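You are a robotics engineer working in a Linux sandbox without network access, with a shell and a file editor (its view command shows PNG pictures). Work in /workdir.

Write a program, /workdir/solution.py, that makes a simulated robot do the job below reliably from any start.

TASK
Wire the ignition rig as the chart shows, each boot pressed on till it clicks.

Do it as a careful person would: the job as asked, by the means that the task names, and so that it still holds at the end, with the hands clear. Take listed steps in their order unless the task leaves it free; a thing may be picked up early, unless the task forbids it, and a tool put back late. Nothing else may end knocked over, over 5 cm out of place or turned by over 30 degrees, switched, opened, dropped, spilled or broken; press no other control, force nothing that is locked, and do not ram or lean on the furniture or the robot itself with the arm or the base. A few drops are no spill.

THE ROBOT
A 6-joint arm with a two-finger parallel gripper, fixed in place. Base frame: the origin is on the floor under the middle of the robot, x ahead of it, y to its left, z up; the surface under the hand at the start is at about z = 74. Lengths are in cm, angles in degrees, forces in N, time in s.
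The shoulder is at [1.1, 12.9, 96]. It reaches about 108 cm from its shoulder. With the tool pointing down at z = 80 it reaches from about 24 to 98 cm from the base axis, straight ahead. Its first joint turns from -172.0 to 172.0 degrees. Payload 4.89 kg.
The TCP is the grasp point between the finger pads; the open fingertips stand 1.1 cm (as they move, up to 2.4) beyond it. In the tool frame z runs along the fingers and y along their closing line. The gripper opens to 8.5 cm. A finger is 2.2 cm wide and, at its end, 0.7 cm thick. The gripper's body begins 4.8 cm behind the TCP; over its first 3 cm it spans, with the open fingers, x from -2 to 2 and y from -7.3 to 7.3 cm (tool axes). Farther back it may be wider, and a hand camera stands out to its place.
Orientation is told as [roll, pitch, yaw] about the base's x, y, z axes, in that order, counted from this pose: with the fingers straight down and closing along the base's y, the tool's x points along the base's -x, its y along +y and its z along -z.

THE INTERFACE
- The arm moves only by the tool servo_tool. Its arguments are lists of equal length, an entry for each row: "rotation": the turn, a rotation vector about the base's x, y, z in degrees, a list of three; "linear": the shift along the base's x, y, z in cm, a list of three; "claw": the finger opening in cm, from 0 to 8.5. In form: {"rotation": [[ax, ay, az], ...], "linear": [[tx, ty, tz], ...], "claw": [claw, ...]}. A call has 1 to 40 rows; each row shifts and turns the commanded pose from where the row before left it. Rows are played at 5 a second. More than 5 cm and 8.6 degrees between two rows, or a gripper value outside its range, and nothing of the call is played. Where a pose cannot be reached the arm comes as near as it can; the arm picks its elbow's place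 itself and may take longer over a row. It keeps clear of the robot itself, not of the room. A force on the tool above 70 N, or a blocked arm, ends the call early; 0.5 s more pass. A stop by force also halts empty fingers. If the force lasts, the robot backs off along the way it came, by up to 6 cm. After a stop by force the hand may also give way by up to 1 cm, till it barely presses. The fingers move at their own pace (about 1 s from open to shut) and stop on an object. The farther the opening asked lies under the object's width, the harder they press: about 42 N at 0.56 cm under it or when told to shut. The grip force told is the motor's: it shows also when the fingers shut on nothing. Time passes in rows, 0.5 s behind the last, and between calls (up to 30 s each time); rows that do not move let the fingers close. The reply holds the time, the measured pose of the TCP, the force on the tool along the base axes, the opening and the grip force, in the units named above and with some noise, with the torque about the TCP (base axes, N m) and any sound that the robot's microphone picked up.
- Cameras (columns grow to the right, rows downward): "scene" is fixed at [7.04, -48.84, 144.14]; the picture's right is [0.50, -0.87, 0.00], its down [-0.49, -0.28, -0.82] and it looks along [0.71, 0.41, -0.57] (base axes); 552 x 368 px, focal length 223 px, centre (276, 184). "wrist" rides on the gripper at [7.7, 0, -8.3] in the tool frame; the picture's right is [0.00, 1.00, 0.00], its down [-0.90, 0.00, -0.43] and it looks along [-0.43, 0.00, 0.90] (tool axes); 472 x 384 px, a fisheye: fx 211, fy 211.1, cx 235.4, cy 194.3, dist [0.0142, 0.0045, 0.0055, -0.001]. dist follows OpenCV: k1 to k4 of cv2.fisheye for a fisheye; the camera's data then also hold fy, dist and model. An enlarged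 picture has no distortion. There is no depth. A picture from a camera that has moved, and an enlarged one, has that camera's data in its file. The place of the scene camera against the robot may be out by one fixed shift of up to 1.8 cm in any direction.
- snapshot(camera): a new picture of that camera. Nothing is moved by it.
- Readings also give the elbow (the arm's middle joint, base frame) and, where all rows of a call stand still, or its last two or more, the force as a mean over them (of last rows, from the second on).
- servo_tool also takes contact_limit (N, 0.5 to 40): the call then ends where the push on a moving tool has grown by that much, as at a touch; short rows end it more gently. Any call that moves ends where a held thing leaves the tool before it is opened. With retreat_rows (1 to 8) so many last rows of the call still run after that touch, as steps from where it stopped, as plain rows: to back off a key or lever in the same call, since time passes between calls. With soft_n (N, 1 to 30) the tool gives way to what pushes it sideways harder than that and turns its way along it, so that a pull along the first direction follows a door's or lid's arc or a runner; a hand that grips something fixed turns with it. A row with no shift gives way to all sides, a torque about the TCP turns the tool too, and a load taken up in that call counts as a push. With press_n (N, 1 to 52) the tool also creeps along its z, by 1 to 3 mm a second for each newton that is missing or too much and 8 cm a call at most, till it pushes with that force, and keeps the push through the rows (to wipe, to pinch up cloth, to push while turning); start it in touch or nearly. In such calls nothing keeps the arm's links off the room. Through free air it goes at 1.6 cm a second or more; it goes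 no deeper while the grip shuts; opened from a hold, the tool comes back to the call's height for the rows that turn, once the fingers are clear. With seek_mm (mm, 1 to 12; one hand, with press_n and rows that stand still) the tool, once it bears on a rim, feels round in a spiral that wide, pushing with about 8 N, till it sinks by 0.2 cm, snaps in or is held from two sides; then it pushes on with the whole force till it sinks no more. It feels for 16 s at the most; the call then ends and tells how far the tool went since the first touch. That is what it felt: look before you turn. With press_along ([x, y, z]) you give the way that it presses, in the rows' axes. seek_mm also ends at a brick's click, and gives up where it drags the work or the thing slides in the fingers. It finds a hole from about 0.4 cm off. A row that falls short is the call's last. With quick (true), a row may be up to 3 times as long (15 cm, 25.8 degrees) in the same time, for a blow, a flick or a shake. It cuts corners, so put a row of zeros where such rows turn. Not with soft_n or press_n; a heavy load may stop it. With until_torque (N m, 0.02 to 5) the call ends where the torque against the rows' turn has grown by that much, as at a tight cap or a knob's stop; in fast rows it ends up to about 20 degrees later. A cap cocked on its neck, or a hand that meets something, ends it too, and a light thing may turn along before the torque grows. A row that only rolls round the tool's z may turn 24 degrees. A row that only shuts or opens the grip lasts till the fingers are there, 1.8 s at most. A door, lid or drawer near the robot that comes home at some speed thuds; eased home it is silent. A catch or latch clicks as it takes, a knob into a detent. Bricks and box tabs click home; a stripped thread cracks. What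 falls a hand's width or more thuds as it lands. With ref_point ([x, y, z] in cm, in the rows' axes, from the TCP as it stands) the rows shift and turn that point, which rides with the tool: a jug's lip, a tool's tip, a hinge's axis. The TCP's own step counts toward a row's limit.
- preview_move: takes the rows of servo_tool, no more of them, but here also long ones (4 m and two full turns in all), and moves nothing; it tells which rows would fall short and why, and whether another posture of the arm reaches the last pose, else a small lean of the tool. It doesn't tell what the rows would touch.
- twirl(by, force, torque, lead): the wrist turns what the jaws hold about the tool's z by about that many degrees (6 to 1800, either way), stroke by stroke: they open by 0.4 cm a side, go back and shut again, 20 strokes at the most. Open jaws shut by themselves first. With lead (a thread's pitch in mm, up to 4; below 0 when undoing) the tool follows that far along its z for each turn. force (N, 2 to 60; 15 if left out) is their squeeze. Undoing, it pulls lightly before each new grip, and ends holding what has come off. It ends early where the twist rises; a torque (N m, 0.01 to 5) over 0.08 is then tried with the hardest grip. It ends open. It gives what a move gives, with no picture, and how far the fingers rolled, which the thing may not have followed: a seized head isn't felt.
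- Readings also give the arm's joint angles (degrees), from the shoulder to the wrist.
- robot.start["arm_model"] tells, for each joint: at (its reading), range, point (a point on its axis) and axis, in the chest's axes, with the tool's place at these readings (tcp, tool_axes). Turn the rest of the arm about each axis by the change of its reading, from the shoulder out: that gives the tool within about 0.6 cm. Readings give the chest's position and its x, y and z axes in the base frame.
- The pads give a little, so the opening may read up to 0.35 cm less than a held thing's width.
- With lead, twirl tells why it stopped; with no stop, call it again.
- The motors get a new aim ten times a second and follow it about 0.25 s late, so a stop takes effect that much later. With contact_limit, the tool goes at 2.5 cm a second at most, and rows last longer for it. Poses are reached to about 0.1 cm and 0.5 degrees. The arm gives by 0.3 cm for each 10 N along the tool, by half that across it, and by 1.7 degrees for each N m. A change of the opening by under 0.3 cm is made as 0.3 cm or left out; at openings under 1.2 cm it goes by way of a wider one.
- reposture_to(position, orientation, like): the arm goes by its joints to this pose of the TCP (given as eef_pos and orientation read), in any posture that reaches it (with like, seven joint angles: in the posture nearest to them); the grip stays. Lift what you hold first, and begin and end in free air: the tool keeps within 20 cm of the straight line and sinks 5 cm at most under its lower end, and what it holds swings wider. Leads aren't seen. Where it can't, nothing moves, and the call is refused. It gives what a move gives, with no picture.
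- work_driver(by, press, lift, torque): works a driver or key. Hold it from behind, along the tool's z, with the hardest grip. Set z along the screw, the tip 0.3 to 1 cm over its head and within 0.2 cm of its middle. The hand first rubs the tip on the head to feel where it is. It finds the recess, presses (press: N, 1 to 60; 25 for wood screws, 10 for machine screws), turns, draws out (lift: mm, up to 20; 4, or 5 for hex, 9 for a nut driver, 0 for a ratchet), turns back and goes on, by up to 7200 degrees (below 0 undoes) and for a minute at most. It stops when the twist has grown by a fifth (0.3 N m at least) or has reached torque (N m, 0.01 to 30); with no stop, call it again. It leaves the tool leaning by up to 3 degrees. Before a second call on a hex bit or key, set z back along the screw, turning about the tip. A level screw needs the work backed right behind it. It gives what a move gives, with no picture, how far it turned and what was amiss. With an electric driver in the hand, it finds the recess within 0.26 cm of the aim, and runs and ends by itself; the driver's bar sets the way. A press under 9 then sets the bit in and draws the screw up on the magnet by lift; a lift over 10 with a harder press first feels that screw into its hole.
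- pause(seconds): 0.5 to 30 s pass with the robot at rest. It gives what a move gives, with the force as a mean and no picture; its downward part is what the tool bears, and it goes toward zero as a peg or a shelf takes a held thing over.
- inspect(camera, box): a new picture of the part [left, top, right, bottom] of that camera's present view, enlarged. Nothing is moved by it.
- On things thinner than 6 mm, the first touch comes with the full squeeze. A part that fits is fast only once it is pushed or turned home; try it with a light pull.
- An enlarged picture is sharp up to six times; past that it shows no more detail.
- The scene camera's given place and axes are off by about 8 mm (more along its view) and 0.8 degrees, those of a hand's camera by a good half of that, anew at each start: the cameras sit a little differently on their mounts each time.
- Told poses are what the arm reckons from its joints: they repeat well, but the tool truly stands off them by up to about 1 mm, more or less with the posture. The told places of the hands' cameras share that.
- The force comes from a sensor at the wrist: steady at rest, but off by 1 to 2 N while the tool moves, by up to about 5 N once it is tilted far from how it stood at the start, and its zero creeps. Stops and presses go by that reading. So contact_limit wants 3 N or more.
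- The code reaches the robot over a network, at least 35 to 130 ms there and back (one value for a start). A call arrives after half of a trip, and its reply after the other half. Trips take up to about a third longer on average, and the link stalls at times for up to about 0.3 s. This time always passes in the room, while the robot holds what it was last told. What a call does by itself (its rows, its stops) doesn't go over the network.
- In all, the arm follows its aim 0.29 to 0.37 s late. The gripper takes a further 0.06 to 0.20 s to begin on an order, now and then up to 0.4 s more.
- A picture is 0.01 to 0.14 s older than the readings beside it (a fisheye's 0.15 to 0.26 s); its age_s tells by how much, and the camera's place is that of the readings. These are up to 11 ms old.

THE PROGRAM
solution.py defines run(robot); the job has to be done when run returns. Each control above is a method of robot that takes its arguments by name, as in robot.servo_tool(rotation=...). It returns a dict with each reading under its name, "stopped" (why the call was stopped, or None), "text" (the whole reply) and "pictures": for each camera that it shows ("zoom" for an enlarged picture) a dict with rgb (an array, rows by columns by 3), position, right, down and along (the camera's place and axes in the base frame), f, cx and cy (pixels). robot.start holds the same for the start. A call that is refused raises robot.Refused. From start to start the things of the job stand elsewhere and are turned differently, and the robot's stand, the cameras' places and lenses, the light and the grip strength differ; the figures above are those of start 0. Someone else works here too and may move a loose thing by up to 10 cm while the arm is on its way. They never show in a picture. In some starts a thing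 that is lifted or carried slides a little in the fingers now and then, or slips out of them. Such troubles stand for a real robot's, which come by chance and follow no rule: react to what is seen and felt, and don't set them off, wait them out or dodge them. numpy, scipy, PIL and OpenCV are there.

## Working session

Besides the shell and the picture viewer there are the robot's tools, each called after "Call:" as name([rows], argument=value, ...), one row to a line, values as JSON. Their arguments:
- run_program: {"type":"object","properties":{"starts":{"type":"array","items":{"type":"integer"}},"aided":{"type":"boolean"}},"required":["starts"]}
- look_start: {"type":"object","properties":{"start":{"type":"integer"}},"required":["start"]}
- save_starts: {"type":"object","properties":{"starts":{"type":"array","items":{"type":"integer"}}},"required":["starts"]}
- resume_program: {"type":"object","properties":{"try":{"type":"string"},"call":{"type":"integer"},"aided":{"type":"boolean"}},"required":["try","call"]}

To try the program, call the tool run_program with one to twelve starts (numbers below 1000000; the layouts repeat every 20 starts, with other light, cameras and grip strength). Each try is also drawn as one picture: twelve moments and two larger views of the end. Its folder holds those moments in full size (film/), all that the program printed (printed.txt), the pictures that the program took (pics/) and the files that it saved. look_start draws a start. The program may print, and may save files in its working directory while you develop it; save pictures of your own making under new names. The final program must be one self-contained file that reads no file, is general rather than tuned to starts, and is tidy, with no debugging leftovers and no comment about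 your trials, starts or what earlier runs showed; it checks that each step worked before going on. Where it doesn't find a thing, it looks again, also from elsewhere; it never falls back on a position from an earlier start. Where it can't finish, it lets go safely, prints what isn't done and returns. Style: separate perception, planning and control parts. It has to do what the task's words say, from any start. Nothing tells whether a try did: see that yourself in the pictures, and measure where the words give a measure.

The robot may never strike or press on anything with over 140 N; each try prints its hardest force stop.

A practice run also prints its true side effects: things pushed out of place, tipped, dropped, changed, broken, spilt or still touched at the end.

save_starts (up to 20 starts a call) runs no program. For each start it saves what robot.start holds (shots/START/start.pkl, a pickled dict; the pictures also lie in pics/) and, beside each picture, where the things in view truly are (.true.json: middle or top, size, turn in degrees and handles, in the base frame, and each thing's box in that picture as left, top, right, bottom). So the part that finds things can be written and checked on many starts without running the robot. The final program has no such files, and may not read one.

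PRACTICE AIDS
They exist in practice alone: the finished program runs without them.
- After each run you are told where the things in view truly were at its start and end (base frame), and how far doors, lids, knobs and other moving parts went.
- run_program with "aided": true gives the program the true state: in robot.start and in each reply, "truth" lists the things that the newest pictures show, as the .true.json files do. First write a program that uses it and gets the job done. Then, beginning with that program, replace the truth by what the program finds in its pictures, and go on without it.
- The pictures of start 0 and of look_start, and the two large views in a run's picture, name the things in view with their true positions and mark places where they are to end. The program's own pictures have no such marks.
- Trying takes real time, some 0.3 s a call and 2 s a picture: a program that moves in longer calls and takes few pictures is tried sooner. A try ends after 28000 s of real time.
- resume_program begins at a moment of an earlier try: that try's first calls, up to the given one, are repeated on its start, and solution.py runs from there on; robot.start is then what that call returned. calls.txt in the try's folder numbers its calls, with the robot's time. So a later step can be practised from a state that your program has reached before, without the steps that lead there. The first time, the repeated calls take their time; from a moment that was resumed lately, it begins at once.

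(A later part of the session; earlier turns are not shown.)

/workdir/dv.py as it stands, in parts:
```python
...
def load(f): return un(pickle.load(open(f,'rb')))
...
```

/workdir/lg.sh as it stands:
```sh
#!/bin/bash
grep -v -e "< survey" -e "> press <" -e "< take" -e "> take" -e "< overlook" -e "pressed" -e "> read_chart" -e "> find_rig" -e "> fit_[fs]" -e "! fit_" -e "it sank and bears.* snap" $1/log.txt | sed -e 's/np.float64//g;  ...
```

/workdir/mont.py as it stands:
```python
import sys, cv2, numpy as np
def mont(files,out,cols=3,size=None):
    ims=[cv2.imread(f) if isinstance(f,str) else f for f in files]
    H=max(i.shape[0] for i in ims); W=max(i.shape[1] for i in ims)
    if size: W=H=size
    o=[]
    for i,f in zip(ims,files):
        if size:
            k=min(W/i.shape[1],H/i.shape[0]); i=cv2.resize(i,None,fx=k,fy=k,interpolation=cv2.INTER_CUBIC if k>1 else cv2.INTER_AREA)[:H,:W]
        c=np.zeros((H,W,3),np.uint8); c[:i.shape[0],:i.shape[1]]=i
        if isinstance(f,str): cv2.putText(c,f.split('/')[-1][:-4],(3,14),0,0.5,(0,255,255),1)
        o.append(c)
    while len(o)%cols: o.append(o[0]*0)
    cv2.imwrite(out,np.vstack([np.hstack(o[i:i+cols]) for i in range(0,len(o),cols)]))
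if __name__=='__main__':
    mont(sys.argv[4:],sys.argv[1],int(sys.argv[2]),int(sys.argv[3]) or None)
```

```bash
cd /workdir && cat src/b_perception.py
```

```text
# =============================================================================
# Perception
# =============================================================================

class View:
    """A picture with its camera; `mount` corrects the camera's told shift and turn."""

    def __init__(self, picture, mount):
        self.picture = picture
        self.rgb = picture["rgb"]
        told = np.column_stack([picture[key] for key in ("right", "down", "along")])
        self.camera = Pose(picture["position"] + told @ mount[:3], told @ turn(mount[3:]))
        self.centre = np.array([picture["cx"], picture["cy"]]) - 0.5
        self.focal = np.array([picture["f"], picture.get("fy", picture["f"])])
        self.fisheye = picture["dist"] if picture.get("model") == "fisheye" else None

    def _stretch(self, angle):
        return 1 + sum(k * angle ** (2 * n + 2) for n, k in enumerate(self.fisheye))

    def project(self, points):
        local = self.camera.to_local(points)
        if self.fisheye is None:
            return self.centre + self.focal * local[..., :2] / np.maximum(local[..., 2:], 1e-3)
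        off = np.maximum(np.linalg.norm(local[..., :2], axis=-1, keepdims=True), 1e-9)
        angle = np.arctan2(off, local[..., 2:])
        return self.centre + self.focal * local[..., :2] / off * angle * self._stretch(angle)

    def rays(self, pixels):
        flat = (np.asarray(pixels, float) - self.centre) / self.focal
        off = np.maximum(np.linalg.norm(flat, axis=-1, keepdims=True), 1e-9)
        angle = np.arctan(off)
        if self.fisheye is not None:
            for _ in range(6):
                angle = off / self._stretch(angle)
        return np.concatenate([flat / off * np.sin(angle), np.cos(angle)], axis=-1) @ self.camera.axes.T

    def scale(self, point):
        """Pixels to the cm at a point."""
        return self.focal[0] / max(self.camera.to_local(point)[2], 1.0)

    def shows(self, pixels, border=2):
        size = np.array(self.rgb.shape[1::-1])
        return np.all((pixels >= border) & (pixels <= size - 1 - border), axis=-1)

    def sample(self, image, pixels):
        """Values of one of this view's images at pixels; zero outside."""
        flat = np.clip(pixels.reshape(-1, 2), -9, 9999).astype(np.float32)
        rows = np.pad(flat, ((0, -len(flat) % 1024), (0, 0))).reshape(-1, 1024, 2)
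        values = cv2.remap(image, rows, None, cv2.INTER_LINEAR)
        return values.reshape(-1, *image.shape[2:])[:len(flat)].reshape(pixels.shape[:-1] + image.shape[2:])

    @cached_property
    def smooth(self):
        return cv2.GaussianBlur(self.rgb.astype(np.float32), (0, 0), 0.8) + 4

    @cached_property
    def tones(self):
        """The picture on a scale on which dark edges count nearly as much as bright ones."""
        return np.sqrt(self.smooth) * 8

    @cached_property
    def yellow(self):
        return self.smooth[..., 1] - self.smooth[..., 2]

    @cached_property
    def tints(self):
        """How red and how blue each pixel is, whatever its brightness."""
        red, green, blue = np.moveaxis(np.log(self.smooth), -1, 0)
        return {"red": red - green, "blue": blue - red}

    @cached_property
    def cables(self):
        """For each cable colour, how surely each pixel shows such a cable (0 to 1)."""
        red, green, blue = np.moveaxis(self.smooth, -1, 0)
        return {"red": np.clip((self.tints["red"] - 0.55) / 0.3, 0, 1) * np.clip((red - green - 15) / 20, 0, 1),
                "blue": np.clip((self.tints["blue"] - 0.4) / 0.3, 0, 1) * np.clip((blue - red - 10) / 15, 0, 1)}


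def disc_kernel(radius):
    n = int(radius)
    kernel = (np.hypot(*np.mgrid[-n:n + 1, -n:n + 1]) <= radius).astype(np.float32)
    return kernel / kernel.sum()


def grid(xs, ys, z):
    return np.stack(np.broadcast_arrays(xs[:, None], ys[None, :], z), axis=-1).astype(float)


# ---- The rig ----------------------------------------------------------------

def sight_rig(view):
    """The rig's rough place, from the red-brown cap and coil top; None if unseen."""
    step = 0.5
    points = grid(np.arange(20, 110, step), np.arange(-65, 65, step), TABLE_GUESS + 7.5)
    pixels = view.project(points)
    green, tint = view.sample(view.smooth[..., 1].copy(), pixels), view.sample(view.tints["red"], pixels)
    lit = green > 25
    brown = np.clip(tint - np.median(tint[lit]), 0, 0.3) * (green < 0.9 * np.median(green[lit]))
    caps = cv2.filter2D(brown, -1, disc_kernel(4.0 / step))
    cap = points.reshape(-1, 3)[caps.argmax()]
    coil_in_rig = np.array(Rig.TOWERS["coil"][:2])
    ring = np.abs(np.linalg.norm(points - cap, axis=-1) - np.linalg.norm(coil_in_rig)) < 1.5
    coils = cv2.filter2D(brown, -1, disc_kernel(2.0 / step)) * ring
    if min(caps.max(), coils.max()) < 0.15:
        return None
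    dx, dy, _ = points.reshape(-1, 3)[coils.argmax()] - cap
    yaw = np.degrees(np.arctan2(dy, dx) - np.arctan2(*coil_in_rig[::-1]))
    return Rig([cap[0], cap[1], TABLE_GUESS], yaw)


def yellow_spots(view, scale):
    """Pixels of the yellow spots that are about as large as a tower's brass top."""
    radius = BRASS_RADIUS * scale
    spots = cv2.GaussianBlur(view.yellow, (0, 0), 0.5 * radius) - cv2.GaussianBlur(view.yellow, (0, 0), 1.5 * radius)
    peaks = (spots >= cv2.dilate(spots, np.ones((int(3 * radius) | 1,) * 2))) & (spots > 0.25 * spots.max())
    return np.argwhere(peaks)[:, ::-1].astype(float)


def match_cap(view, rig, spots):
    """Pairs (tower number, pixel) for the cap, by the shift that lays its five towers on spots."""
    tops = rig.frame.to_world(list(Rig.TOWERS.values())[:5])
    expected, scale = view.project(tops), view.scale(tops[4])
    shifts = spots - expected[4]
    gaps = np.linalg.norm(expected[:, None] + shifts[:, None, None] - spots, axis=-1) / scale
    costs = gaps.min(axis=2).max(axis=1) + (np.linalg.norm(shifts, axis=1) > 5 * scale)
    if not len(costs) or costs.min() > 1.0:
        return []
    return list(enumerate(spots[gaps[costs.argmin()].argmin(axis=1)]))


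def brass_top(view, top):
    """The exact pixel of the brass disc that is expected at `top`; None if it does not show."""
    steps = np.linspace(-1.7, 1.7, 35) * BRASS_RADIUS
    offsets = grid(steps, steps, 0.0)
    off = np.linalg.norm(offsets, axis=-1) / BRASS_RADIUS
    for _ in range(6):
        pixels = view.project(top + offsets)
        patch = view.sample(view.yellow, pixels)
        low, high = np.median(patch[(off > 1.25) & (off < 1.6)]), np.median(patch[off < 0.6])
        weight = np.clip(2 * (patch - low) / max(high - low, 1.0) - 0.5, 1e-6, 1) * (off < 1.4)
        top = top + np.tensordot(weight, offsets, 2) / weight.sum()
    whole = view.shows(pixels).all() and 0.7 < weight.sum() / np.sum(off < 1) < 1.3
    return view.project(top) if whole and high - low > 10 else None


def calibrate(pictures, rig):
    """The rig's exact place and the camera's mount error, or None if the views disagree."""
    towers = np.array(list(Rig.TOWERS.values()))
    state = np.r_[np.zeros(6), rig.frame.at, rig.yaw]
    views = [View(picture, state[:6]) for picture in pictures]
    scales = [view.scale(rig.frame.to_world(towers[4])) for view in views]
    matches = [match_cap(view, rig, yellow_spots(view, scale)) for view, scale in zip(views, scales)]

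    def errors(x):
        tops = towers @ turn(UP * x[9]).T + x[6:9]
        misses = [(View(picture, x[:6]).project(tops)[[n for n, _ in pairs]] - [at for _, at in pairs]) / scale
                  for picture, pairs, scale in zip(pictures, matches, scales) if pairs]
        return np.concatenate([miss.ravel() for miss in misses] + [0.02 * x[:6]])

    for _ in range(3):
        if sum(len(pairs) >= 5 for pairs in matches) < 3:
            return None
        fit = least_squares(errors, state, loss="soft_l1", f_scale=0.02)
        state = fit.x
        rig = Rig(state[6:9], state[9])
        views = [View(picture, state[:6]) for picture in pictures]
        found = [[brass_top(view, top) for top in rig.frame.to_world(towers)] for view in views]
        matches = [[(n, at) for n, at in enumerate(row) if at is not None] for row in found]
    whole = sum(len(pairs) == len(towers) for pairs in matches)
    return (rig, state[:6]) if whole >= 2 and np.percentile(np.abs(fit.fun), 85) < 0.05 else None


# ---- The chart --------------------------------------------------------------

def read_chart(view, rig):
    """For each plug the tower that the chart marks with its number; None if it is not legible."""
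    step, shrink = 0.05, 0.68

    def patch(middle, half_width, half_height, step):
        points = grid(np.arange(-half_width, half_width, step), np.arange(-half_height, half_height, step), 0.0)
        return view.sample(view.smooth, view.project(rig.chart.to_world(points + [*middle, 0])))

    sheet = np.log(np.maximum(patch((0, 15), 20, 14, 0.2), 1))
    brown = sheet[..., 0] - sheet[..., 2]
    fill = cv2.filter2D(np.clip(brown - np.median(brown), 0, 0.3), -1, disc_kernel(4.9 / 0.2))
    cap = np.array(np.unravel_index(fill.argmax(), fill.shape)) * 0.2 + [-20, 1]
    towers = list(Rig.TOWERS)[:4]
    marks = [patch(cap + [-y, x], 1.3, 1.5, step * shrink)[..., 1].copy() for x, y, _ in map(Rig.TOWERS.get, towers)]
    likeness = []
    for _, y, _ in Rig.PLUGS.values():
        label = patch(cap + [-y, 14.3], 1.5, 1.4, step)[..., 1]
        ink = np.argwhere(label < (label.min() + np.median(label)) / 2)
        if len(ink) < 50:
            return None
        glyph = patch(cap + [-y, 14.3] + (ink.min(axis=0) + ink.max(axis=0)) / 2 * step - [1.5, 1.4], 1.0, 1.25, step)
        likeness.append([cv2.matchTemplate(mark, glyph[..., 1].copy(), cv2.TM_CCOEFF_NORMED).max() for mark in marks])
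    plugs, places = linear_sum_assignment(likeness, maximize=True)
    if np.array(likeness)[plugs, places].min() < 0.75:
        return None
    return {plug: towers[place] for plug, place in zip(Rig.PLUGS, places)}


# ---- Cables -----------------------------------------------------------------

def cable_ends(view, colour, scale):
    """Pixels at which a cable of this colour stops."""
    shrink = min(1.0, 6 / (2 * CABLE_RADIUS * scale))
    mask = cv2.resize(view.cables[colour], None, fx=shrink, fy=shrink, interpolation=cv2.INTER_AREA)
    width = 2 * CABLE_RADIUS * scale * shrink
    n = int(2.6 * width) + 1
    v, u = np.mgrid[-n:n + 1, -n:n + 1]
    ends = np.zeros_like(mask)

    def cover(along, side, first, last, half_width):
        inside = np.minimum(np.minimum(along - first * width, last * width - along), half_width * width - np.abs(side))
        kernel = np.clip(inside + 0.5, 0, 1).astype(np.float32)
        return cv2.filter2D(mask, -1, kernel / kernel.sum())

    for angle in np.radians(np.arange(0, 360, 15)):
        frame = u * np.cos(angle) + v * np.sin(angle), v * np.cos(angle) - u * np.sin(angle)
        near, far, ahead = cover(*frame, -0.9, 0, 0.4), cover(*frame, -2.4, -1.5, 0.3), cover(*frame, 0, 1.2, 1.1)
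        ends = np.maximum(ends, np.minimum(near, 1.4 * far) - 2.2 * ahead)
    peaks = (ends >= cv2.dilate(ends, np.ones((int(width) | 1,) * 2))) & (ends > 0.45)
    return (np.argwhere(peaks)[:, ::-1] + 0.5) / shrink - 0.5


def crossing(view_a, pixels_a, view_b, pixels_b, slack):
    """Points at which rays of one view pass rays of another within `slack`."""
    a, b = view_a.rays(pixels_a)[:, None], view_b.rays(pixels_b)[None]
    base, cosine = view_b.camera.at - view_a.camera.at, np.sum(a * b, axis=-1)
    along_a = (a @ base - cosine * (b @ base)) / np.maximum(1 - cosine ** 2, 1e-6)
    along_b = along_a * cosine - b @ base
    on_a, on_b = view_a.camera.at + along_a[..., None] * a, view_b.camera.at + along_b[..., None] * b
    return ((on_a + on_b) / 2)[np.linalg.norm(on_a - on_b, axis=-1) < slack]


def cable_cloud(views, colour, low, high):
    """Points between two heights that all the views, at least three, show as cable."""
    clouds = []
    for view in views[:2]:
        mask = (view.cables[colour] > 0.5).astype(np.uint8)
        depth = cv2.distanceTransform(mask, cv2.DIST_L2, 3)
        spine = np.argwhere((depth > 1.5) & (depth >= cv2.dilate(depth, np.ones((3, 3))) - 0.5))[:, ::-1]
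        rays = view.rays(spine[::3])
        rays = rays[rays[:, 2] < -0.2]
        if not len(rays):
            continue
        heights = np.arange(low, high, 0.15) - view.camera.at[2]
        points = view.camera.at + rays[:, None] * (heights / rays[:, 2:])[..., None]
        votes, seen = 0, 0
        for other in views:
            pixels = other.project(points)
            votes = votes + other.sample(cv2.GaussianBlur(other.cables[colour], (0, 0), 2), pixels)
            seen = seen + other.shows(pixels)
        merit = np.where(seen >= 3, votes / np.maximum(seen, 1), 0)
        best = merit.max(axis=1, keepdims=True)
        near = (merit > best - 0.05) & (np.abs(np.arange(len(heights)) - merit.argmax(axis=1)[:, None]) < 6)
        clouds.append(((points * near[..., None]).sum(axis=1) / near.sum(axis=1)[:, None])[best[:, 0] > 0.82])
    cloud = np.concatenate(clouds + [np.zeros((0, 3))])
    cloud = cloud[np.unique(np.round(cloud / 0.3), axis=0, return_index=True)[1]]
    return cloud[cKDTree(cloud).query_ball_point(cloud, 0.9, return_length=True) >= 4]


# ---- Boots ------------------------------------------------------------------

def outline(boot, eye, count=7):
    """Points on the boot's visible edges with their tangents, in the boot's own terms.

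    A point is (distance from the tip, radius, angle from the side that faces
    the eye); the last column tells whether its edge runs round the boot.
    """
    shape = boot.shape
    to_eye = eye - boot.middle
    ahead = to_eye @ boot.axis
    aside = max(np.linalg.norm(to_eye - ahead * boot.axis), 1e-3)
    rows = []

    def flanks(first, last, start_radius, slope, n):
        for along in np.linspace(first, last, n):
            radius = start_radius + slope * along
            cosine = (radius + slope * (ahead + shape.length / 2 - along)) / aside
            if abs(cosine) < 0.9:
                rows.extend((along, radius, side * np.arccos(cosine), slope, 0) for side in (-1, 1))

    def ring(along, radius, first, last, n):
        rows.extend((along, radius, angle, 0, 1) for angle in np.radians(np.linspace(first, last, n)))

    flanks(shape.shoulder + 0.15, shape.length - 0.15, shape.radius, 0, count)
    flanks(0.15, shape.shoulder - 0.15, shape.neck, shape.flare, count // 2)
    flanks(-1.0, -0.3 - max(0.0, ahead / aside) * shape.radius * 0.5, CABLE_RADIUS, 0, count // 2)
    ring(shape.length, shape.radius, -65, 65, count)
    if ahead > 0.3 * aside:
        ring(shape.length, shape.radius, 115, 245, count)
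    if ahead < 0.3 * aside:
        ring(0, CABLE_RADIUS, -45, 45, 3)
    if -ahead * shape.flare > 1.3 * aside:
        ring(shape.shoulder, shape.radius, 100, 150, count // 2)
        ring(shape.shoulder, shape.radius, 210, 260, count // 2)
    return np.array(rows)


def outline_points(boot, eye, rows):
    """The places and tangents in space of the rows of an outline."""
    along, radius, angle, slope, is_ring = (column[:, None] for column in rows.T)
    side = unit(np.cross(boot.axis, eye - boot.middle))
    front = np.cross(side, boot.axis)
    outward = front * np.cos(angle) + side * np.sin(angle)
    tangents = np.where(is_ring, np.cross(boot.axis, outward), boot.axis + slope * outward)
    return boot.tip + along * boot.axis + radius * outward, tangents


def edges_near(view, boot, rows, reach):
    """For each outline point: the best edge pixel within `reach`, the normal and the edge's strength."""
    points, tangents = outline_points(boot, view.camera.at, rows)
    pixels, scale = view.project(points), view.scale(boot.middle)
    along = unit(view.project(points + 0.02 * tangents) - pixels)
    normals = along[:, ::-1] * [1, -1]
    span = max(2.0, reach * scale)
    steps = np.arange(-np.ceil(span) - 2, np.ceil(span) + 2.1, 0.5)
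    spread = np.linspace(-1, 1, 3) * max(1.5, 0.06 * scale)
    lines = (pixels[:, None, None] + steps[:, None, None] * normals[:, None, None]
             + spread[:, None] * along[:, None, None])
    tones = view.sample(view.tones, lines).mean(axis=2)
    slopes = np.linalg.norm(tones[:, 4:] - tones[:, :-4], axis=-1) / 2
    steps = steps[2:-2]
    inner = slopes[:, 1:-1]
    crests = (inner >= slopes[:, :-2]) & (inner >= slopes[:, 2:])
    merit = np.sqrt(inner) * crests * np.exp(-0.5 * (steps[1:-1] / span) ** 2)
    best, each = merit.argmax(axis=1) + 1, np.arange(len(rows))
    before, peak, after = slopes[each, best - 1], slopes[each, best], slopes[each, best + 1]
    offset = steps[best] + 0.25 * np.clip((after - before) / np.maximum(2 * peak - before - after, 1e-6), -1, 1)
    seen = view.shows(lines[:, [0, -1], 1]).all(axis=1)
    strength = np.clip(peak / 2.0 - 0.3, 0, 1) * (merit.max(axis=1) > 0)
    return pixels + offset[:, None] * normals, normals, np.where(seen, strength, np.nan)


def nudged(boot, change):
    """The boot shifted by change[:3] and swung about its middle by change[3:] (cm at its ends)."""
    axis = unit(boot.axis + change[3:] @ np.array(across(boot.axis)) / (boot.shape.length / 2))
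    return replace(boot, tip=boot.middle + change[:3] - axis * boot.shape.length / 2, axis=axis)


def fit_boot(views, boot, reaches=(0.35, 0.25, 0.15, 0.1, 0.06, 0.06), leash=None):
    """The boot moved so that its outline lies on edges in the views.

    `leash(boot)` gives further errors that are to stay small, for what a
    single view leaves open.  The result's support is the share of its outline
    that lies on an edge; of several views the worst is left out.
    """
    for reach in reaches:
        found = []
        for view in views:
            rows = outline(boot, view.camera.at)
            found.append((view, rows, *edges_near(view, boot, rows, reach)))

        def misses(trial):
            return np.concatenate([
                np.sum((view.project(outline_points(trial, view.camera.at, rows)[0]) - edges) * normals, axis=1)
                / view.scale(boot.middle) for view, rows, edges, normals, _ in found])

        def errors(change):
            trial = nudged(boot, change)
            return np.r_[misses(trial), leash(trial) if leash else []]

        strength = np.concatenate([row[-1] for row in found])
        start = errors(np.zeros(5))
        slopes = np.column_stack([(errors(1e-3 * step) - start) / 1e-3 for step in np.eye(5)])
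        change, weights = np.zeros(5), np.ones(len(start))
        for _ in range(6):
            left = (start + slopes @ change)[:len(strength)]
            weights[:len(strength)] = np.nan_to_num(strength) / (1 + (left / (0.3 * reach)) ** 2)
            weighted = slopes.T * weights
            change = -np.linalg.solve(weighted @ slopes + 0.02 * np.eye(5), weighted @ start)
        boot = nudged(boot, change)
    slack = max(0.035, 1.0 / np.mean([view.scale(boot.middle) for view in views]))
    on_edge = np.split(strength * (np.abs(misses(boot)) < slack), np.cumsum([len(row[1]) for row in found])[:-1])
    shares = sorted(np.nansum(part) / max(np.isfinite(part).sum(), 0.7 * len(part)) for part in on_edge)
    return replace(boot, support=float(np.mean(shares[1:] if len(shares) > 2 else shares)))


def cable_behind(views, colour, tip, axes):
    """For each axis, how well the views show cable behind the tip and none ahead of it."""
    merit, seen = 0.0, 0
    for view in views:
        if view.shows(view.project(tip)):
            soft = cv2.GaussianBlur(view.cables[colour], (0, 0), 0.12 * view.scale(tip))
            line = view.sample(soft, view.project(tip + axes[:, None] * np.array(
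                [-1.8, -1.4, -1.0, -0.6, 1.0, 1.6, 2.2])[:, None]))
            merit, seen = merit + line[:, :4].mean(axis=1) - line[:, 4:].mean(axis=1), seen + 1
    return merit / max(seen, 2) * np.ones(len(axes))


def directions(count):
    """Unit vectors spread evenly over the sphere."""
    n = np.arange(count) + 0.5
    z, angle = 1 - 2 * n / count, np.pi * (1 + 5 ** 0.5) * n
    return np.column_stack([np.sqrt(1 - z * z) * np.cos(angle), np.sqrt(1 - z * z) * np.sin(angle), z])


def boots_at(views, colour, tip):
    """The boots of each shape that fit best on a cable's end."""
    axes = directions(1500)
    merit = cable_behind(views, colour, tip, axes)
    if merit.max() < 0.5:
        return []
    good = merit > merit.max() - 0.04
    axis = unit(axes[good].mean(axis=0))
    shapes = (SHORT, LONG) if colour == "red" else (SHORT,)
    return [fit_boot(views, Boot(shape, colour, tip, axis)) for shape in shapes]


def find_boots(views, centre, radius, rig, colours=("red", "blue")):
    """All boots that the views show within a radius of a point."""
    fits = []
    for colour in colours:
        ends = [(view, cable_ends(view, colour, view.scale(centre))) for view in views]
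        tips = np.concatenate([crossing(*a, *b, 0.3) for a, b in combinations(ends, 2)])
        tips = tips[(np.linalg.norm(tips - centre, axis=1) < radius) & (tips[:, 2] > rig.table)]
        tips = tips[rig.distance(tips) > -0.7]
        while len(tips):
            near = np.linalg.norm(tips[:, None] - tips[None], axis=-1) < 0.45
            group = near[near.sum(axis=1).argmax()]
            fits += boots_at(views, colour, tips[group].mean(axis=0))
            tips = tips[~group]
    boots = []
    for boot in sorted(fits, key=lambda fit: -fit.support):
        real = boot.support > 0.5 and cable_behind(views, boot.colour, boot.tip, boot.axis[None])[0] > 0.4
        if real and all(other.distance(boot.middle) > 0.2 for other in boots):
            boots.append(boot)
    return boots


def likeness(view, boot, tips, axes):
    """How well (0 to 1) the view shows each mark of a boot, for each place and axis.

    The marks are the cable's colour, entry and flanks, the cone's flanks, the shoulder, the groove and
    the mouth.  The tube's flanks are left out, as they cannot be told from the fingers beside them.
    """
    shape, tips, axes = boot.shape, tips[:, None], axes[:, None]
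    side = unit(np.cross(axes, view.camera.at - tips))
    front = np.cross(side, axes)
    ahead, aside = (np.sum((view.camera.at - tips) * way, axis=-1, keepdims=True) for way in (axes, front))
    blur = 1.5 / view.scale(tips.mean(axis=(0, 1)))

    def seen(image, along, radius, angle):
        outward = front * np.cos(angle) + side * np.sin(angle)
        return view.sample(image, view.project(tips + along * axes + radius * outward))

    def strength(contrast, pieces, usual):
        size = np.linalg.norm(contrast.reshape(len(tips), pieces, -1, 3).mean(axis=2), axis=-1)
        return np.mean(size / (size + usual), axis=1)

    def ring(along, radius, profile, pieces, usual):
        angle = np.radians(np.linspace(-60, 60, 4 * pieces))[:, None]
        return strength(sum(weight * seen(view.tones, along + step * blur, radius, angle)
                            for step, weight in profile), pieces, usual)

    def flanks(first, last, start_radius, slope, usual):
        along = np.tile(np.linspace(first, last, 4), 2)[:, None]
        radius = start_radius + slope * along
        angle = np.repeat([-1, 1], 4)[:, None] * np.arccos(np.clip((radius + slope * (ahead - along)) / aside, -1, 1))
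        outer, inner = (seen(view.tones, along, radius + step * blur, angle) for step in (1, -1))
        return strength(outer - inner, 2, usual)

    edge, line = ((-1, -1), (1, 1)), ((-2, -1), (0, 2), (2, -1))
    behind, before = (seen(view.cables[boot.colour], along, CABLE_RADIUS, np.radians([[-30], [0], [30]])).mean(axis=1)
                      for along in (-0.15, 0.15))
    return np.array([behind - before, ring(0, CABLE_RADIUS, edge, 1, 25), flanks(-0.6, -0.25, CABLE_RADIUS, 0, 25),
                     flanks(0.1, 0.65, shape.neck, shape.flare, 12), ring(shape.shoulder - CHAMFER, shape.radius, edge, 2, 8),
                     ring(shape.groove, shape.radius, line, 2, 8), ring(shape.length, shape.radius - CHAMFER, edge, 3, 12)])


def boot_in_hand(view, tool, expected):
    """The boot between the fingers, in the tool's frame, searched for around where it was.

    First the cable's entry is found in the picture, then its depth and the
    boot's slant.  One view tells little about these two, so a change of them
    has to earn its place.
    """
    eye, best = tool.to_local(view.camera.at), expected
    entry, whole = slice(0, 3), slice(None)
    for marks, spans, steps in ((entry, (1.4, 0.2, 0, 0), (0.02, 0.02, 1, 1)),
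                                (whole, (0.08, 0, 1.3, 30), (0.02, 1, 0.065, 1.5)),
                                (whole, (0.02, 0.03, 0.12, 2), (0.01, 0.01, 0.03, 0.5))):
        changes = np.array(list(product(*(np.arange(-span, span + step / 2, step) for span, step in zip(spans, steps)))))
        sight = unit(best.tip - eye)
        tips = best.tip + changes[:, :3] @ [np.cross([0, 1, 0], sight), [0, 1, 0], sight]
        slants = slant_of(best) + changes[:, 3]
        axes = np.column_stack([np.sin(np.radians(slants)), 0 * slants, np.cos(np.radians(slants))])
        merit = likeness(view, expected, tool.to_world(tips), axes @ tool.axes.T)[marks].mean(axis=0)
        doubt = np.log1p(((tips - expected.tip) @ sight / 0.3) ** 2) + np.log1p(((slants - slant_of(expected)) / 4) ** 2)
        n = np.argmax(merit - 0.02 * doubt)
        best = replace(expected, tip=tips[n], axis=axes[n], support=merit[n])
    return centred(best)


def slant_of(held):
    """The angle between the fingers and a boot that is given in the tool's frame."""
    return np.degrees(np.arctan2(held.axis[0], held.axis[2]))


def centred(held):
    """A boot in the tool's frame, set midway between the pads."""
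    return replace(held, tip=held.tip * [1, 0, 1], axis=unit(held.axis * [1, 0, 1]))


# ---- Leads ------------------------------------------------------------------

def lead_patches(view, rig):
    """(colour, points) for each patch of cable that lies on the table in an overview."""
    step = 0.4
    points = grid(np.arange(15, 110, step), np.arange(-75, 65, step), rig.table + CABLE_RADIUS)
    pixels = view.project(points)
    patches = []
    for colour, tint in view.tints.items():
        tint, bright = view.sample(tint, pixels), view.sample(view.smooth, pixels).max(axis=-1) > 40
        thin = cv2.morphologyEx(np.maximum(tint, np.median(tint[bright])), cv2.MORPH_TOPHAT, np.ones((7, 7)))
        lit = (thin > 0.25) & bright & view.shows(pixels, 8)
        spots = points[lit]
        lines = spots[:, None] + unit(view.camera.at - spots)[:, None] * np.arange(2.0, 45, 1.0)[:, None]
        lit[lit] = ~rig.screens(lines).any(axis=1)
        count, labels = cv2.connectedComponents(cv2.dilate(lit.astype(np.uint8), np.ones((3, 3))))
        patches += [(colour, points[lit & (labels == label)]) for label in range(1, count)]
    return [(colour, patch) for colour, patch in patches if len(patch) * step ** 2 > 4]


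def plainest_first(patches, colour):
    """The patches of a colour; first those that hold one lead and touch no other."""
    def tangle(patch):
        touches = any(kind != colour and cKDTree(other).query(patch)[0].min() < 1.5 for kind, other in patches)
        return abs(len(patch) / 175 - 1) + touches

    return sorted((patch for kind, patch in patches if kind == colour), key=tangle)
```

```bash
cd /workdir && ./lg.sh runs/020_start4 170 | head -150; cat dv.py t24.py; ls runs/020_start5 | head -50
```

```text
[22] calibrate 6 (array([71.68, -18.45, 74. ]), (0.0), array([0.08, -0.62, -0.05, -0.27, -0.51, 0.09]))
[25] > fit_lead red plug 1 rear left tower
[25] > overlook [[-3, 35], [-3, -28]]
[31] > survey [80.2 17.4 74.28] 12.44 30 [0, 90, -90, 45, -45, 135, -135] 7
[40] < find_boots [<red short mid [90.31 8.81 74.98] ax [-0.53 -0.85 -0.02] s 0.88>, <red short mid [74.26 10.88 74.89] ax [-0.47 -0.88 -0.04] s 0.86>, <red long mid [78.
[40] approach 8 ('P([79. 10.4 76.4] h62 z[-0.38 -0.71 -0.6 ])', (0.65), 3.1799999999999997)
[48] < boot_in_hand <red long mid [-0.57 0. 2.01] ax [0.62 0. 0.79] s 0.62> 0.2s
[49] plan1 4.4 P([79. 10.3 107. ] h62 z[0.29 0.55 -0.79]) P([84.3 -5.1 88.4] h110 z[-0.21 0.58 -0.79])
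[50] > press_on <red long mid [-0.57 0. 2.01] ax [0.62 0. 0.79] s 0.62> plug 1
[52] < boot_in_hand <red long mid [-0.49 0. 2.04] ax [0.62 0. 0.79] s 0.60> 0.2s
[56] < press True 0.0s
[58] > survey [80. -4.85 80.79] 12 55 [0, 50, -50, 90, -90, 25, -25, 125, -125] 27 8
[67] < find_boots [<red long mid [83.74 -3.64 83.35] ax [-0.02 0.07 -1. ] s 1.00>, <red short mid [80.24 -5.16 80.23] ax [0.15 0.14 -0.98] s 0.84>] 2.8s
[67] approach 31 ('P([80. -6.6 81.5] h89 z[0.13 0.61 -0.78])', (0.47), 3.38)
[76] < boot_in_hand <red short mid [-0.21 0. 1.97] ax [0.51 0. 0.86] s 0.51> 0.2s
[76] plan2 P([80. -6.6 81.5] h89 z[0.14 0.61 -0.78]) P([73.4 -17.1 87.5] h60 z[0.26 0.44 -0.86]) top 14.0 side [-62, -44, -15]
[77] > press_on <red short mid [-0.21 0. 1.97] ax [0.51 0. 0.86] s 0.51> rear left tower
[79] < boot_in_hand <red short mid [-0.24 0. 1.96] ax [0.51 0. 0.86] s 0.58> 0.2s
[82] < press True 0.0s
[84] > fit_lead red plug 3 rear right tower
[84] > overlook [[-3, 35], [-3, -28]]
[90] > survey [60. -45.2 74.28] 12.42 30 [0, 90, -90, 45, -45, 135, -135] 7
[99] < find_boots [<red short mid [56.59 -36.94 74.87] ax [-0.16 0.99 -0.05] s 0.81>, <red long mid [60.93 -36.6 75.04] ax [-0.22 0.95 0.24] s 0.57>] 2.6s
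[99] approach 0 None
[99] > lay_elsewhere Scene [<red short mid [56.59 -36.94 74.87] ax [-0.16 0.99 -0.05] s 0.81>, <red long mid [60.93 -36.6 75.04] ax [-0.22 0.95 0.24] s 0.57>]
[99] approach 16 ('P([56.5 -36.5 76.7] h-81 z[0. 0. -1.])', (0.2), 3.38)
[99] approach 48 ('P([60.8 -36.2 76.9] h-77 z[0. 0. -1.])', (0.0), 3.1799999999999997)
[112] > survey [47.72 -17.45 75.38] 15 30 [0, 90, -90, 45, -45, 135, -135] 7
[121] < find_boots [<red short mid [57.87 -22.72 74.97] ax [0.38 -0.92 0.05] s 0.72>, <red long mid [47.78 -23.46 75.22] ax [-0.08 -0.98 0.18] s 0.69>] 2.5s
[121] approach 17 ('P([47.9 -21.9 76.5] h85 z[-0.08 -0.9 -0.43])', (0.33), 3.1799999999999997)
[131] < boot_in_hand <red long mid [-0.86 0. 2.05] ax [0.43 0. 0.9 ] s 0.62> 0.2s
[132] plan1 -9.3 P([47.9 -21.9 107. ] h85 z[0.04 0.43 -0.9 ]) P([84.2 -17.2 88.7] h-110 z[-0.15 -0.4 -0.9 ])
[133] > press_on <red long mid [-0.86 0. 2.05] ax [0.43 0. 0.9 ] s 0.62> plug 3
[135] < boot_in_hand <red long mid [-0.7 0. 2.16] ax [0.44 0. 0.9 ] s 0.55> 0.2s
[141] < press True 0.0s
[143] > survey [79.88 -17.29 80.7 ] 12 55 [0, 50, -50, 90, -90, 25, -25, 125, -125] 27 8
[152] < find_boots [<red long mid [83.64 -18.69 83.34] ax [0.02 -0.01 -1. ] s 0.94>, <red short mid [74.01 -16.1 82.66] ax [-0.01 -0. -1. ] s 0.93>, <red short mid [79.69
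[152] approach 7 ('P([79.5 -19.3 81.9] h91 z[0.08 0.68 -0.73])', (2.8), 2.6799999999999997)
[162] < boot_in_hand <red short mid [0.04 0. 2.4 ] ax [0.77 0. 0.63] s 0.70> 0.2s
[162] > recover
[167] > survey [79.88 -17.29 80.7 ] 12 55 [0, 50, -50, 90, -90, 25, -25, 125, -125] 27 8
[176] < find_boots [<red long mid [83.64 -18.69 83.35] ax [0.01 -0.02 -1. ] s 0.93>, <red short mid [74.02 -16.09 82.65] ax [-0. 0. -1.] s 0.92>, <red short mid [79.69 -1
[176] approach 7 ('P([79.2 -18.8 81.6] h76 z[0.24 0.38 -0.89])', (2.91), 2.6799999999999997)
[186] < boot_in_hand <red short mid [-0.32 0. 1.86] ax [0.51 0. 0.86] s 0.70> 0.2s
[186] plan2 P([79.1 -18.8 81.6] h75 z[0.25 0.38 -0.89]) P([74. -22. 87.4] h90 z[-0. 0.51 -0.86]) top 14.0 side [-90, -81, -78]
[187] > press_on <red short mid [-0.32 0. 1.86] ax [0.51 0. 0.86] s 0.70> rear right tower
[189] < boot_in_hand <red short mid [-0.38 0. 1.92] ax [0.5 0. 0.87] s 0.65> 0.2s
[192] < press True 0.0s
[194] > fit_lead blue coil centre tower
[194] > overlook [[-3, 35], [-3, -28]]
[200] > survey [60.8 12.6 74.28] 12.53 30 [0, 90, -90, 45, -45, 135, -135] 7
[209] < find_boots [<blue short mid [64.18 4.63 74.82] ax [0.19 -0.98 -0.02] s 0.85>, <blue short mid [59.83 3.8 74.8 ] ax [0.19 -0.98 -0.03] s 0.79>] 2.4s
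[209] approach 16 ('P([63.9 6. 76.2] h101 z[0.17 -0.87 -0.45])', (0.38), 3.38)
[209] approach 16 ('P([59.6 5.2 76.2] h101 z[0.17 -0.87 -0.47])', (0.41), 3.38)
[217] < boot_in_hand <blue short mid [-0.51 0. 1.93] ax [0.49 0. 0.87] s 0.66> 0.2s
[218] plan1 4.4 P([63.9 6.1 106.9] h101 z[-0.1 0.48 -0.87]) P([72.3 -4. 89.9] h-160 z[-0.46 -0.17 -0.87])
[220] > press_on <blue short mid [-0.51 0. 1.93] ax [0.49 0. 0.87] s 0.66> coil
[222] < boot_in_hand <blue short mid [-0.32 0. 1.88] ax [0.48 0. 0.88] s 0.57> 0.2s
[225] < press True 0.0s
[227] > survey [72.31 -8.23 82.09] 12 55 [0, 50, -50, 90, -90, 25, -25, 125, -125] 27 8
[236] < find_boots [<red short mid [73.97 -16.09 82.68] ax [-0.01 -0.01 -1. ] s 1.00>, <blue short mid [72.25 -8.69 81.67] ax [-0.14 0.19 -0.97] s 0.99>, <blue short mid 
[236] approach 12 ('P([72.2 -10.3 83.3] h77 z[0.01 0.64 -0.77])', (52.1), 3.38)
[246] < boot_in_hand <blue short mid [-0.29 0. 2.53] ax [0.48 0. 0.88] s 0.63> 0.2s
[246] > recover
[251] > survey [72.31 -8.23 82.09] 12 55 [0, 50, -50, 90, -90, 25, -25, 125, -125] 27 8
[260] < find_boots [<blue short mid [72.16 -8.67 81.44] ax [-0.14 0.2 -0.97] s 0.97>, <red short mid [73.99 -16.07 82.69] ax [0. -0. -1.] s 0.96>, <blue short mid [70.95 
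[260] approach 10 ('P([72.1 -10.3 83. ] h77 z[0.01 0.65 -0.76])', (44.21), 2.6799999999999997)
[264] ! take the boot has moved
[264] > recover
[267] > survey [72.31 -8.23 82.09] 12 55 [0, 50, -50, 90, -90, 25, -25, 125, -125] 27 8
[268] reply servo_tool None pop [-1.2, 1.7, -4.5]
[276] < find_boots [<blue short mid [72.11 -8.6 81.08] ax [-0.15 0.21 -0.97] s 1.00>, <blue short mid [70.94 -4.47 85.23] ax [-0.02 -0. -1. ] s 0.94>, <red long mid [83.5
[276] approach 6 ('P([72. -10.2 82.6] h77 z[-0. 0.66 -0.75])', (84.74), 2.6799999999999997)
[280] ! take the boot has moved
[280] > recover
[283] > survey [72.31 -8.23 82.09] 12 55 [0, 50, -50, 90, -90, 25, -25, 125, -125] 27 8
[292] < find_boots [<blue short mid [72.73 -9.2 79.43] ax [-0.1 0.14 -0.98] s 1.00>, <blue short mid [70.95 -4.44 85.19] ax [-0.03 -0.01 -1. ] s 0.94>, <red long mid [83.
[292] approach 2 ('P([71.5 -10.3 81.1] h30 z[0.53 0.46 -0.72])', (2.44), 2.6799999999999997)
[301] < boot_in_hand <blue short mid [0. 0. 2.61] ax [0.7 0. 0.72] s 0.57> 0.2s
[301] > recover
[306] > survey [72.31 -8.23 82.09] 12 55 [0, 50, -50, 90, -90, 25, -25, 125, -125] 27 8
[315] < find_boots [<blue short mid [72.73 -9.29 79.46] ax [-0.1 0.14 -0.99] s 1.00>, <blue short mid [70.94 -4.47 85.24] ax [-0.02 -0. -1. ] s 0.94>, <red long mid [83.5
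[315] approach 5 ('P([71.6 -10.3 81.3] h30 z[0.44 0.42 -0.8 ])', (2.92), 2.6799999999999997)
[325] < boot_in_hand <blue short mid [-0.14 0. 2.53] ax [0.65 0. 0.76] s 0.55> 0.2s
[325] > recover
[330] > survey [72.31 -8.23 82.09] 12 55 [0, 50, -50, 90, -90, 25, -25, 125, -125] 27 8
[339] < find_boots [<blue short mid [72.73 -9.29 79.44] ax [-0.11 0.14 -0.98] s 0.96>, <blue short mid [70.93 -4.46 85.22] ax [-0.02 -0. -1. ] s 0.91>, <red long mid [83.
[339] approach 4 ('P([74.2 -9.5 81.1] h-180 z[-0.59 0.11 -0.8 ])', (22.53), 2.6799999999999997)
[344] ! take the boot has moved
[344] > recover
[347] > fit_lead red plug 2 front left tower
[347] > overlook [[-3, 35], [-3, -28]]
[347] ! overlook there is no clear way for the hand
[347] > recover
[350] > overlook [[-3, 35], [-3, -28]]
[350] ! overlook there is no clear way for the hand
[350] > recover
[353] > overlook [[-3, 35], [-3, -28]]
[353] ! overlook there is no clear way for the hand
[353] > recover
[356] > overlook [[-3, 35], [-3, -28]]
[356] ! overlook there is no clear way for the hand
[356] > recover
[357] > overlook [[-3, 35], [-3, -28]]
[357] ! overlook there is no clear way for the hand
[357] > recover
[358] > overlook [[-3, 35], [-3, -28]]
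[358] ! overlook there is no clear way for the hand
[358] > recover
[359] > fit_lead red plug 4 front right tower
[359] > overlook [[-3, 35], [-3, -28]]
[359] ! overlook there is no clear way for the hand
[359] > recover
[360] > overlook [[-3, 35], [-3, -28]]
[360] ! overlook there is no clear way for the hand
[360] > recover
[361] > overlook [[-3, 35], [-3, -28]]
[361] ! overlook there is no clear way for the hand
[361] > recover
[362] > overlook [[-3, 35], [-3, -28]]
[362] ! overlook there is no clear way for the hand
[362] > recover
[363] > overlook [[-3, 35], [-3, -28]]
[363] ! overlook there is no clear way for the hand
[363] > recover
[364] > overlook [[-3, 35], [-3, -28]]
[364] ! overlook there is no clear way for the hand
[364] > recover
[365] Traceback (most recent call last):
 File "solution.py", line 1636, in run
 try: _run(Spy(robot))
 ~~~~^^^^^^^^^^^^
 File "solution.py", line 1559, in run
 Job(robot).work()
 ~~~~~~~~~~~~~~~^^
 File "solution.py", line 1555, in work
 self.travel(raised(self.arm, self.hand.pose, self.rig.table + TRAVEL_HEIGHT))
 ~~~~~~~~~~~^^^^^^^^^^^^^^^^^^^^^^^^^^^^^^^^^^^^^^^^^^^^^^^^^^^^^^^^^^^^^^^^^^
 File "solution.py", line 1320, in travel
 self.hand.follow(self.way_to(goal))
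 ~~~~~~~~~~~^^^^^^
 File "solution.py", line 1317, in way_to
 raise Setback("there is no clear way for the hand")
<run_path>.Setback: there is no clear way for the hand

import pickle, numpy as np, cv2, sys, glob
from core import *
from mont import mont
np.set_printoptions(precision=2,suppress=True,linewidth=160)
def un(x):
    if isinstance(x,list): return [un(y) for y in x]
    if isinstance(x,tuple) and x and isinstance(x[0],str):
        if x[0]=='view': return View(x[1],x[2])
        if x[0]=='boot': return Boot(SHORT if x[1]=='short' else LONG,*x[2:])
        if x[0]=='pose': return Pose(*x[1:])
        if x[0]=='rig': return Rig(*x[1:])
    return x
def load(f): return un(pickle.load(open(f,'rb')))
def draw_boot(im,v,b,col=(0,255,0),r=14):
    rows=outline(b,v.camera.at); P,_=outline_points(b,v.camera.at,rows)
    for p in v.project(P): cv2.circle(im,tuple(np.round(np.clip(p,-999,999)*16).astype(int)),r,col,-1,cv2.LINE_AA,4)
def bgr(v,g=0.75): return (255*(v.rgb[...,::-1]/255.)**g).astype(np.uint8).copy()
def tag(im,t): cv2.putText(im,t,(3,14),0,0.5,(0,255,255),1); return im
def pics(f,redo=False):
    d=load(f); t=f.split('start')[-1][:-4].replace('find_boots','').replace('boot_in_hand','')
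    if 'in_hand' in f:
        v,tool,e,r=d
        if redo: r=boot_in_hand(v,tool,e)
        im=bgr(v); draw_boot(im,v,r.to_world(tool),r=22); return [tag(im,f'{t} {r.support:.2f}')]
    vs,bs=d[0],d[-1]; out=[]
    if redo: bs=find_boots(*d[:-1])
    for v in vs:
        im=bgr(v)
        for b in bs: draw_boot(im,v,b,(0,255,0) if b.shape is SHORT else (0,255,255))
        out.append(tag(im,t+' '+' '.join(f'{b.support:.2f}' for b in bs)))
    return out
if __name__=='__main__':
    redo='-r' in sys.argv; a=[x for x in sys.argv[1:] if x!='-r']
    mont([im for f in a[2:] for im in pics(f,redo)],'v/a.png',int(a[0]),int(a[1]) or None)
from dv import *
vs,c,r,rig,bs=load('runs/020_start5/find_boots_0218.pkl')
cl=rig.frame.to_local(cable_cloud(vs,'red',rig.table+8,rig.table+27))
a,b=np.array([12,14.9,11.3]),np.array([2.35,2.35,10.15])
u=unit((b-a)*[1,1,0]); w=np.cross(UP,u)
P=np.column_stack([(cl-a)@u,(cl-a)@w,cl[:,2]]); P=P[np.abs(P[:,1])<3.5]
A=arch(a,b)
for s in np.arange(0,16.5,1.5):
    m=np.abs(P[:,0]-s)<.3; k=np.abs((A-a)@u-s).argmin()
    print(s, P[m][:,1:].mean(0) if m.any() else None, A[k,2].round(1))
for run,n,t in (('020_start5',91,'plug 1'),('020_start5',154,'plug 3'),('020_start5',218,'coil')):
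    vs,c,r,rig,bs=load(f'runs/{run}/find_boots_{n:04d}.pkl'); col='blue' if t=='coil' else 'red'
    cl=cable_cloud(vs,col,rig.table+6,rig.table+27); a=rig.terminals[t].seated_boot(col).tip
    p=min(bs,key=lambda b:np.linalg.norm(b.middle-c)); u=unit((p.tip-a)*[1,1,0]); w=np.cross(UP,u)
    P=(cl-a)@np.array([u,w,UP]).T; P=P[(np.abs(P[:,1])<2.5)&(P[:,0]<9)&(P[:,0]>-2)]
    print(t,'partner',(p.tip-a)@np.array([u,w,UP]).T, p.axis@np.array([u,w,UP]).T,'top',P[P[:,2].argmax()])
    print('   ',[ (z,np.round(np.percentile(P[np.abs(P[:,2]-z)<.4,0],[10,90]),1).tolist()) for z in (0.5,3,6,8,10)])
boot_in_hand_0072.pkl
boot_in_hand_0076.pkl
boot_in_hand_0101.pkl
boot_in_hand_0104.pkl
boot_in_hand_0136.pkl
boot_in_hand_0140.pkl
boot_in_hand_0164.pkl
boot_in_hand_0167.pkl
boot_in_hand_0198.pkl
boot_in_hand_0202.pkl
boot_in_hand_0278.pkl
boot_in_hand_0281.pkl
boot_in_hand_0309.pkl
boot_in_hand_0313.pkl
boot_in_hand_0406.pkl
boot_in_hand_0428.pkl
calls.txt
film
film.png
find_boots_0040.pkl
find_boots_0061.pkl
find_boots_0091.pkl
find_boots_0126.pkl
find_boots_0154.pkl
find_boots_0188.pkl
find_boots_0218.pkl
find_boots_0234.pkl
find_boots_0251.pkl
find_boots_0268.pkl
find_boots_0301.pkl
find_boots_0330.pkl
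find_boots_0347.pkl
find_boots_0364.pkl
find_boots_0380.pkl
find_boots_0396.pkl
find_boots_0420.pkl
log.txt
pics
printed.txt
solution.py
truth_0040.pkl
truth_0061.pkl
truth_0072.pkl
truth_0076.pkl
truth_0091.pkl
truth_0101.pkl
truth_0104.pkl
truth_0126.pkl
truth_0136.pkl
truth_0140.pkl
```

View /workdir/runs/020_start5/film.png

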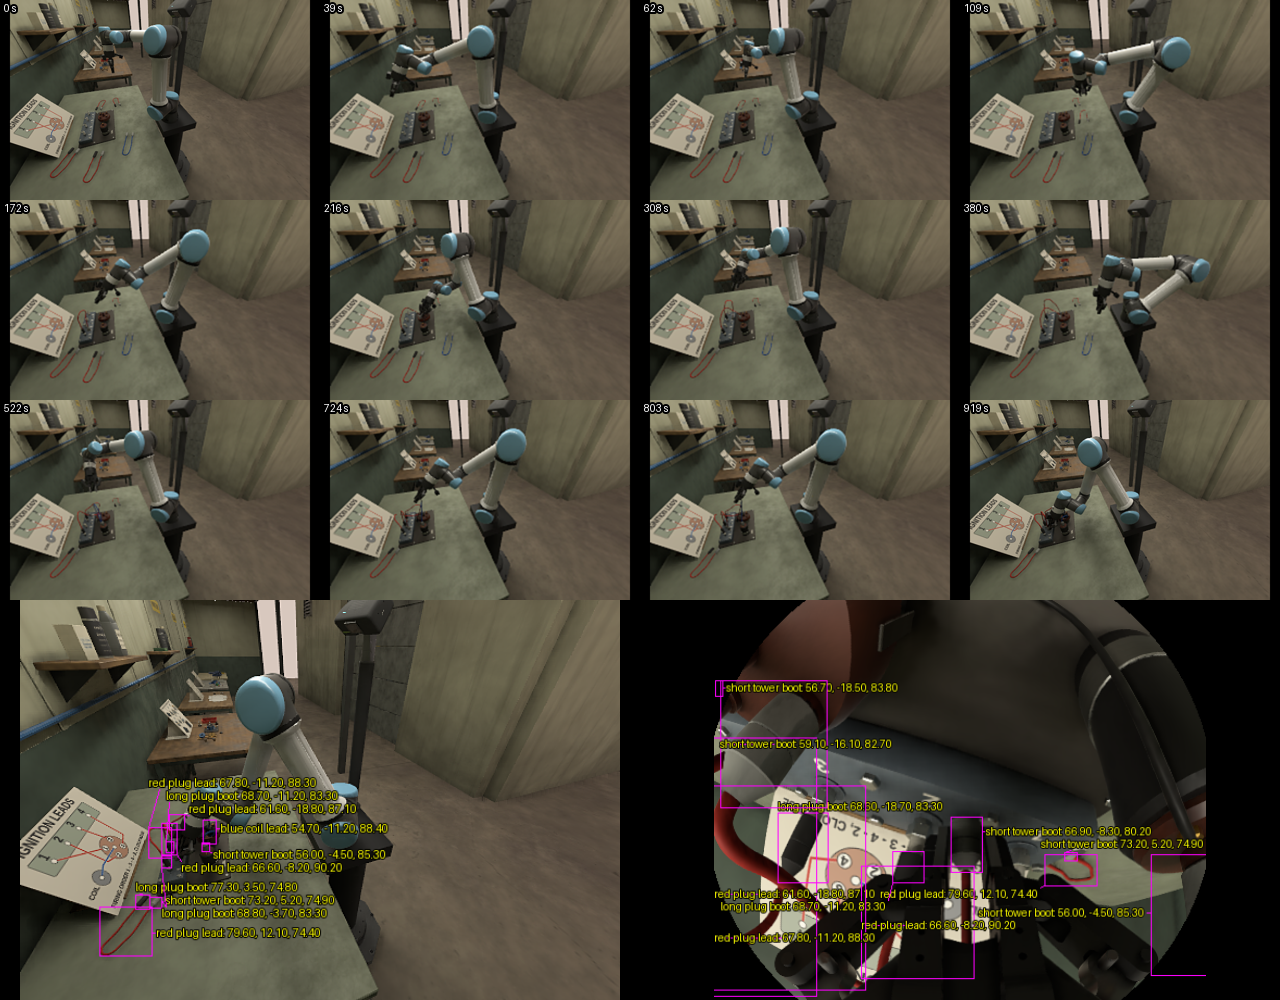

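```bash
cd /workdir && python3 dv.py 3 480 runs/020_start4/find_boots_0152.pkl runs/020_start4/find_boots_0236.pkl runs/020_start4/find_boots_0292.pkl; cat runs/020_start4/printed.txt | tail -20; python3 -c "
import pickle
t=pickle.load(open('runs/020_start4/truth_0236.pkl','rb'))
print(t)"
```

```text
Trying again: the boot sits badly in the fingers.
Trying again: the boot sits badly in the fingers.
Trying again: the boot has moved.
Trying again: there is no clear way for the hand.
Trying again: there is no clear way for the hand.
Trying again: there is no clear way for the hand.
Trying again: there is no clear way for the hand.
Trying again: there is no clear way for the hand.
Trying again: there is no clear way for the hand.
Trying again: there is no clear way for the hand.
Trying again: there is no clear way for the hand.
Trying again: there is no clear way for the hand.
Trying again: there is no clear way for the hand.
Trying again: there is no clear way for the hand.
Trying again: there is no clear way for the hand.
le "solution.py", line 1317, in way_to
    raise Setback("there is no clear way for the hand")
<run_path>.Setback: there is no clear way for the hand

calls 365 cpu 102
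[{'name': 'blue coil lead', 'centre': [72.3, -8.9, 91.8], 'corners': [[70.9, -4.8, 90.1], [73.7, -12.5, 96.1], [73.7, -12.5, 96.1], [71.1, -4.4, 87.4]], 'top_z': 98.2}, {'name': 'short tower boot', 'centre': [72.3, -8.7, 81.6], 'size': [1.8, 1.8, 3.2], 'yaw': 22.0, 'tilt': 13, 'foot_top_z': [79.8, 83.4]}, {'name': 'short tower boot', 'centre': [71.0, -4.5, 85.2], 'size': [1.8, 1.8, 3.2], 'yaw': 22.0, 'tilt': 1, 'foot_top_z': [83.6, 86.8]}, {'name': 'red plug lead', 'centre': [78.5, -9.6, 91.0], 'corners': [[74.1, -16.1, 84.1], [74.1, -16.1, 84.1], [83.7, -3.7, 85.3], [83.7, -3.7, 85.3]], 'top_z': 96.4}, {'name': 'short tower boot', 'centre': [74.1, -16.1, 82.6], 'size': [1.8, 1.8, 3.2], 'yaw': -97.0, 'tilt': 1, 'foot_top_z': [81.0, 84.2]}, {'name': 'long plug boot', 'centre': [83.7, -3.7, 83.3], 'size': [1.6, 1.6, 4.2], 'yaw': -71.0, 'tilt': 3, 'foot_top_z': [81.2, 85.5]}, {'name': 'red plug lead', 'centre': [97.0, 15.3, 74.4], 'corners': [[91.1, 10.1, 74.9], [95.4, 8.5, 74.8], [102.0, 18.7, 74.3], [99.2, 20.9, 74.3]], 'top_z': 75.0}, {'name': 'short tower boot', 'centre': [90.3, 8.8, 74.9], 'size': [1.8, 1.8, 3.2], 'yaw': -117.0, 'tilt': 90, 'foot_top_z': [74.0, 75.8]}, {'name': 'long plug boot', 'centre': [94.3, 6.8, 74.8], 'size': [1.6, 1.6, 4.2], 'yaw': -123.0, 'tilt': 90, 'foot_top_z': [74.0, 75.6]}, {'name': 'red plug lead', 'centre': [78.7, -20.2, 91.6], 'corners': [[74.0, -20.8, 84.8], [74.2, -21.0, 87.6], [83.7, -18.7, 85.3], [83.7, -18.7, 86.0]], 'top_z': 97.3}, {'name': 'short tower boot', 'centre': [74.1, -20.8, 82.6], 'size': [1.8, 1.8, 3.2], 'yaw': -98.0, 'tilt': 0, 'foot_top_z': [81.0, 84.2]}, {'name': 'long plug boot', 'centre': [83.7, -18.7, 83.3], 'size': [1.6, 1.6, 4.2], 'yaw': -110.0, 'tilt': 1, 'foot_top_z': [81.2, 85.4]}, {'name': 'red plug lead', 'centre':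 [90.2, -48.3, 74.4], 'corners': [[87.9, -40.8, 74.9], [88.0, -53.5, 74.3], [91.7, -53.7, 74.3], [92.3, -41.7, 74.8]], 'top_z': 75.0}, {'name': 'short tower boot', 'centre': [87.9, -39.3, 74.9], 'size': [1.8, 1.8, 3.2], 'yaw': -84.0, 'tilt': 90, 'foot_top_z': [74.0, 75.8]}, {'name': 'long plug boot', 'centre': [92.3, -39.7, 74.8], 'size': [1.6, 1.6, 4.2], 'yaw': -38.0, 'tilt': 90, 'foot_top_z': [74.0, 75.6]}]
```

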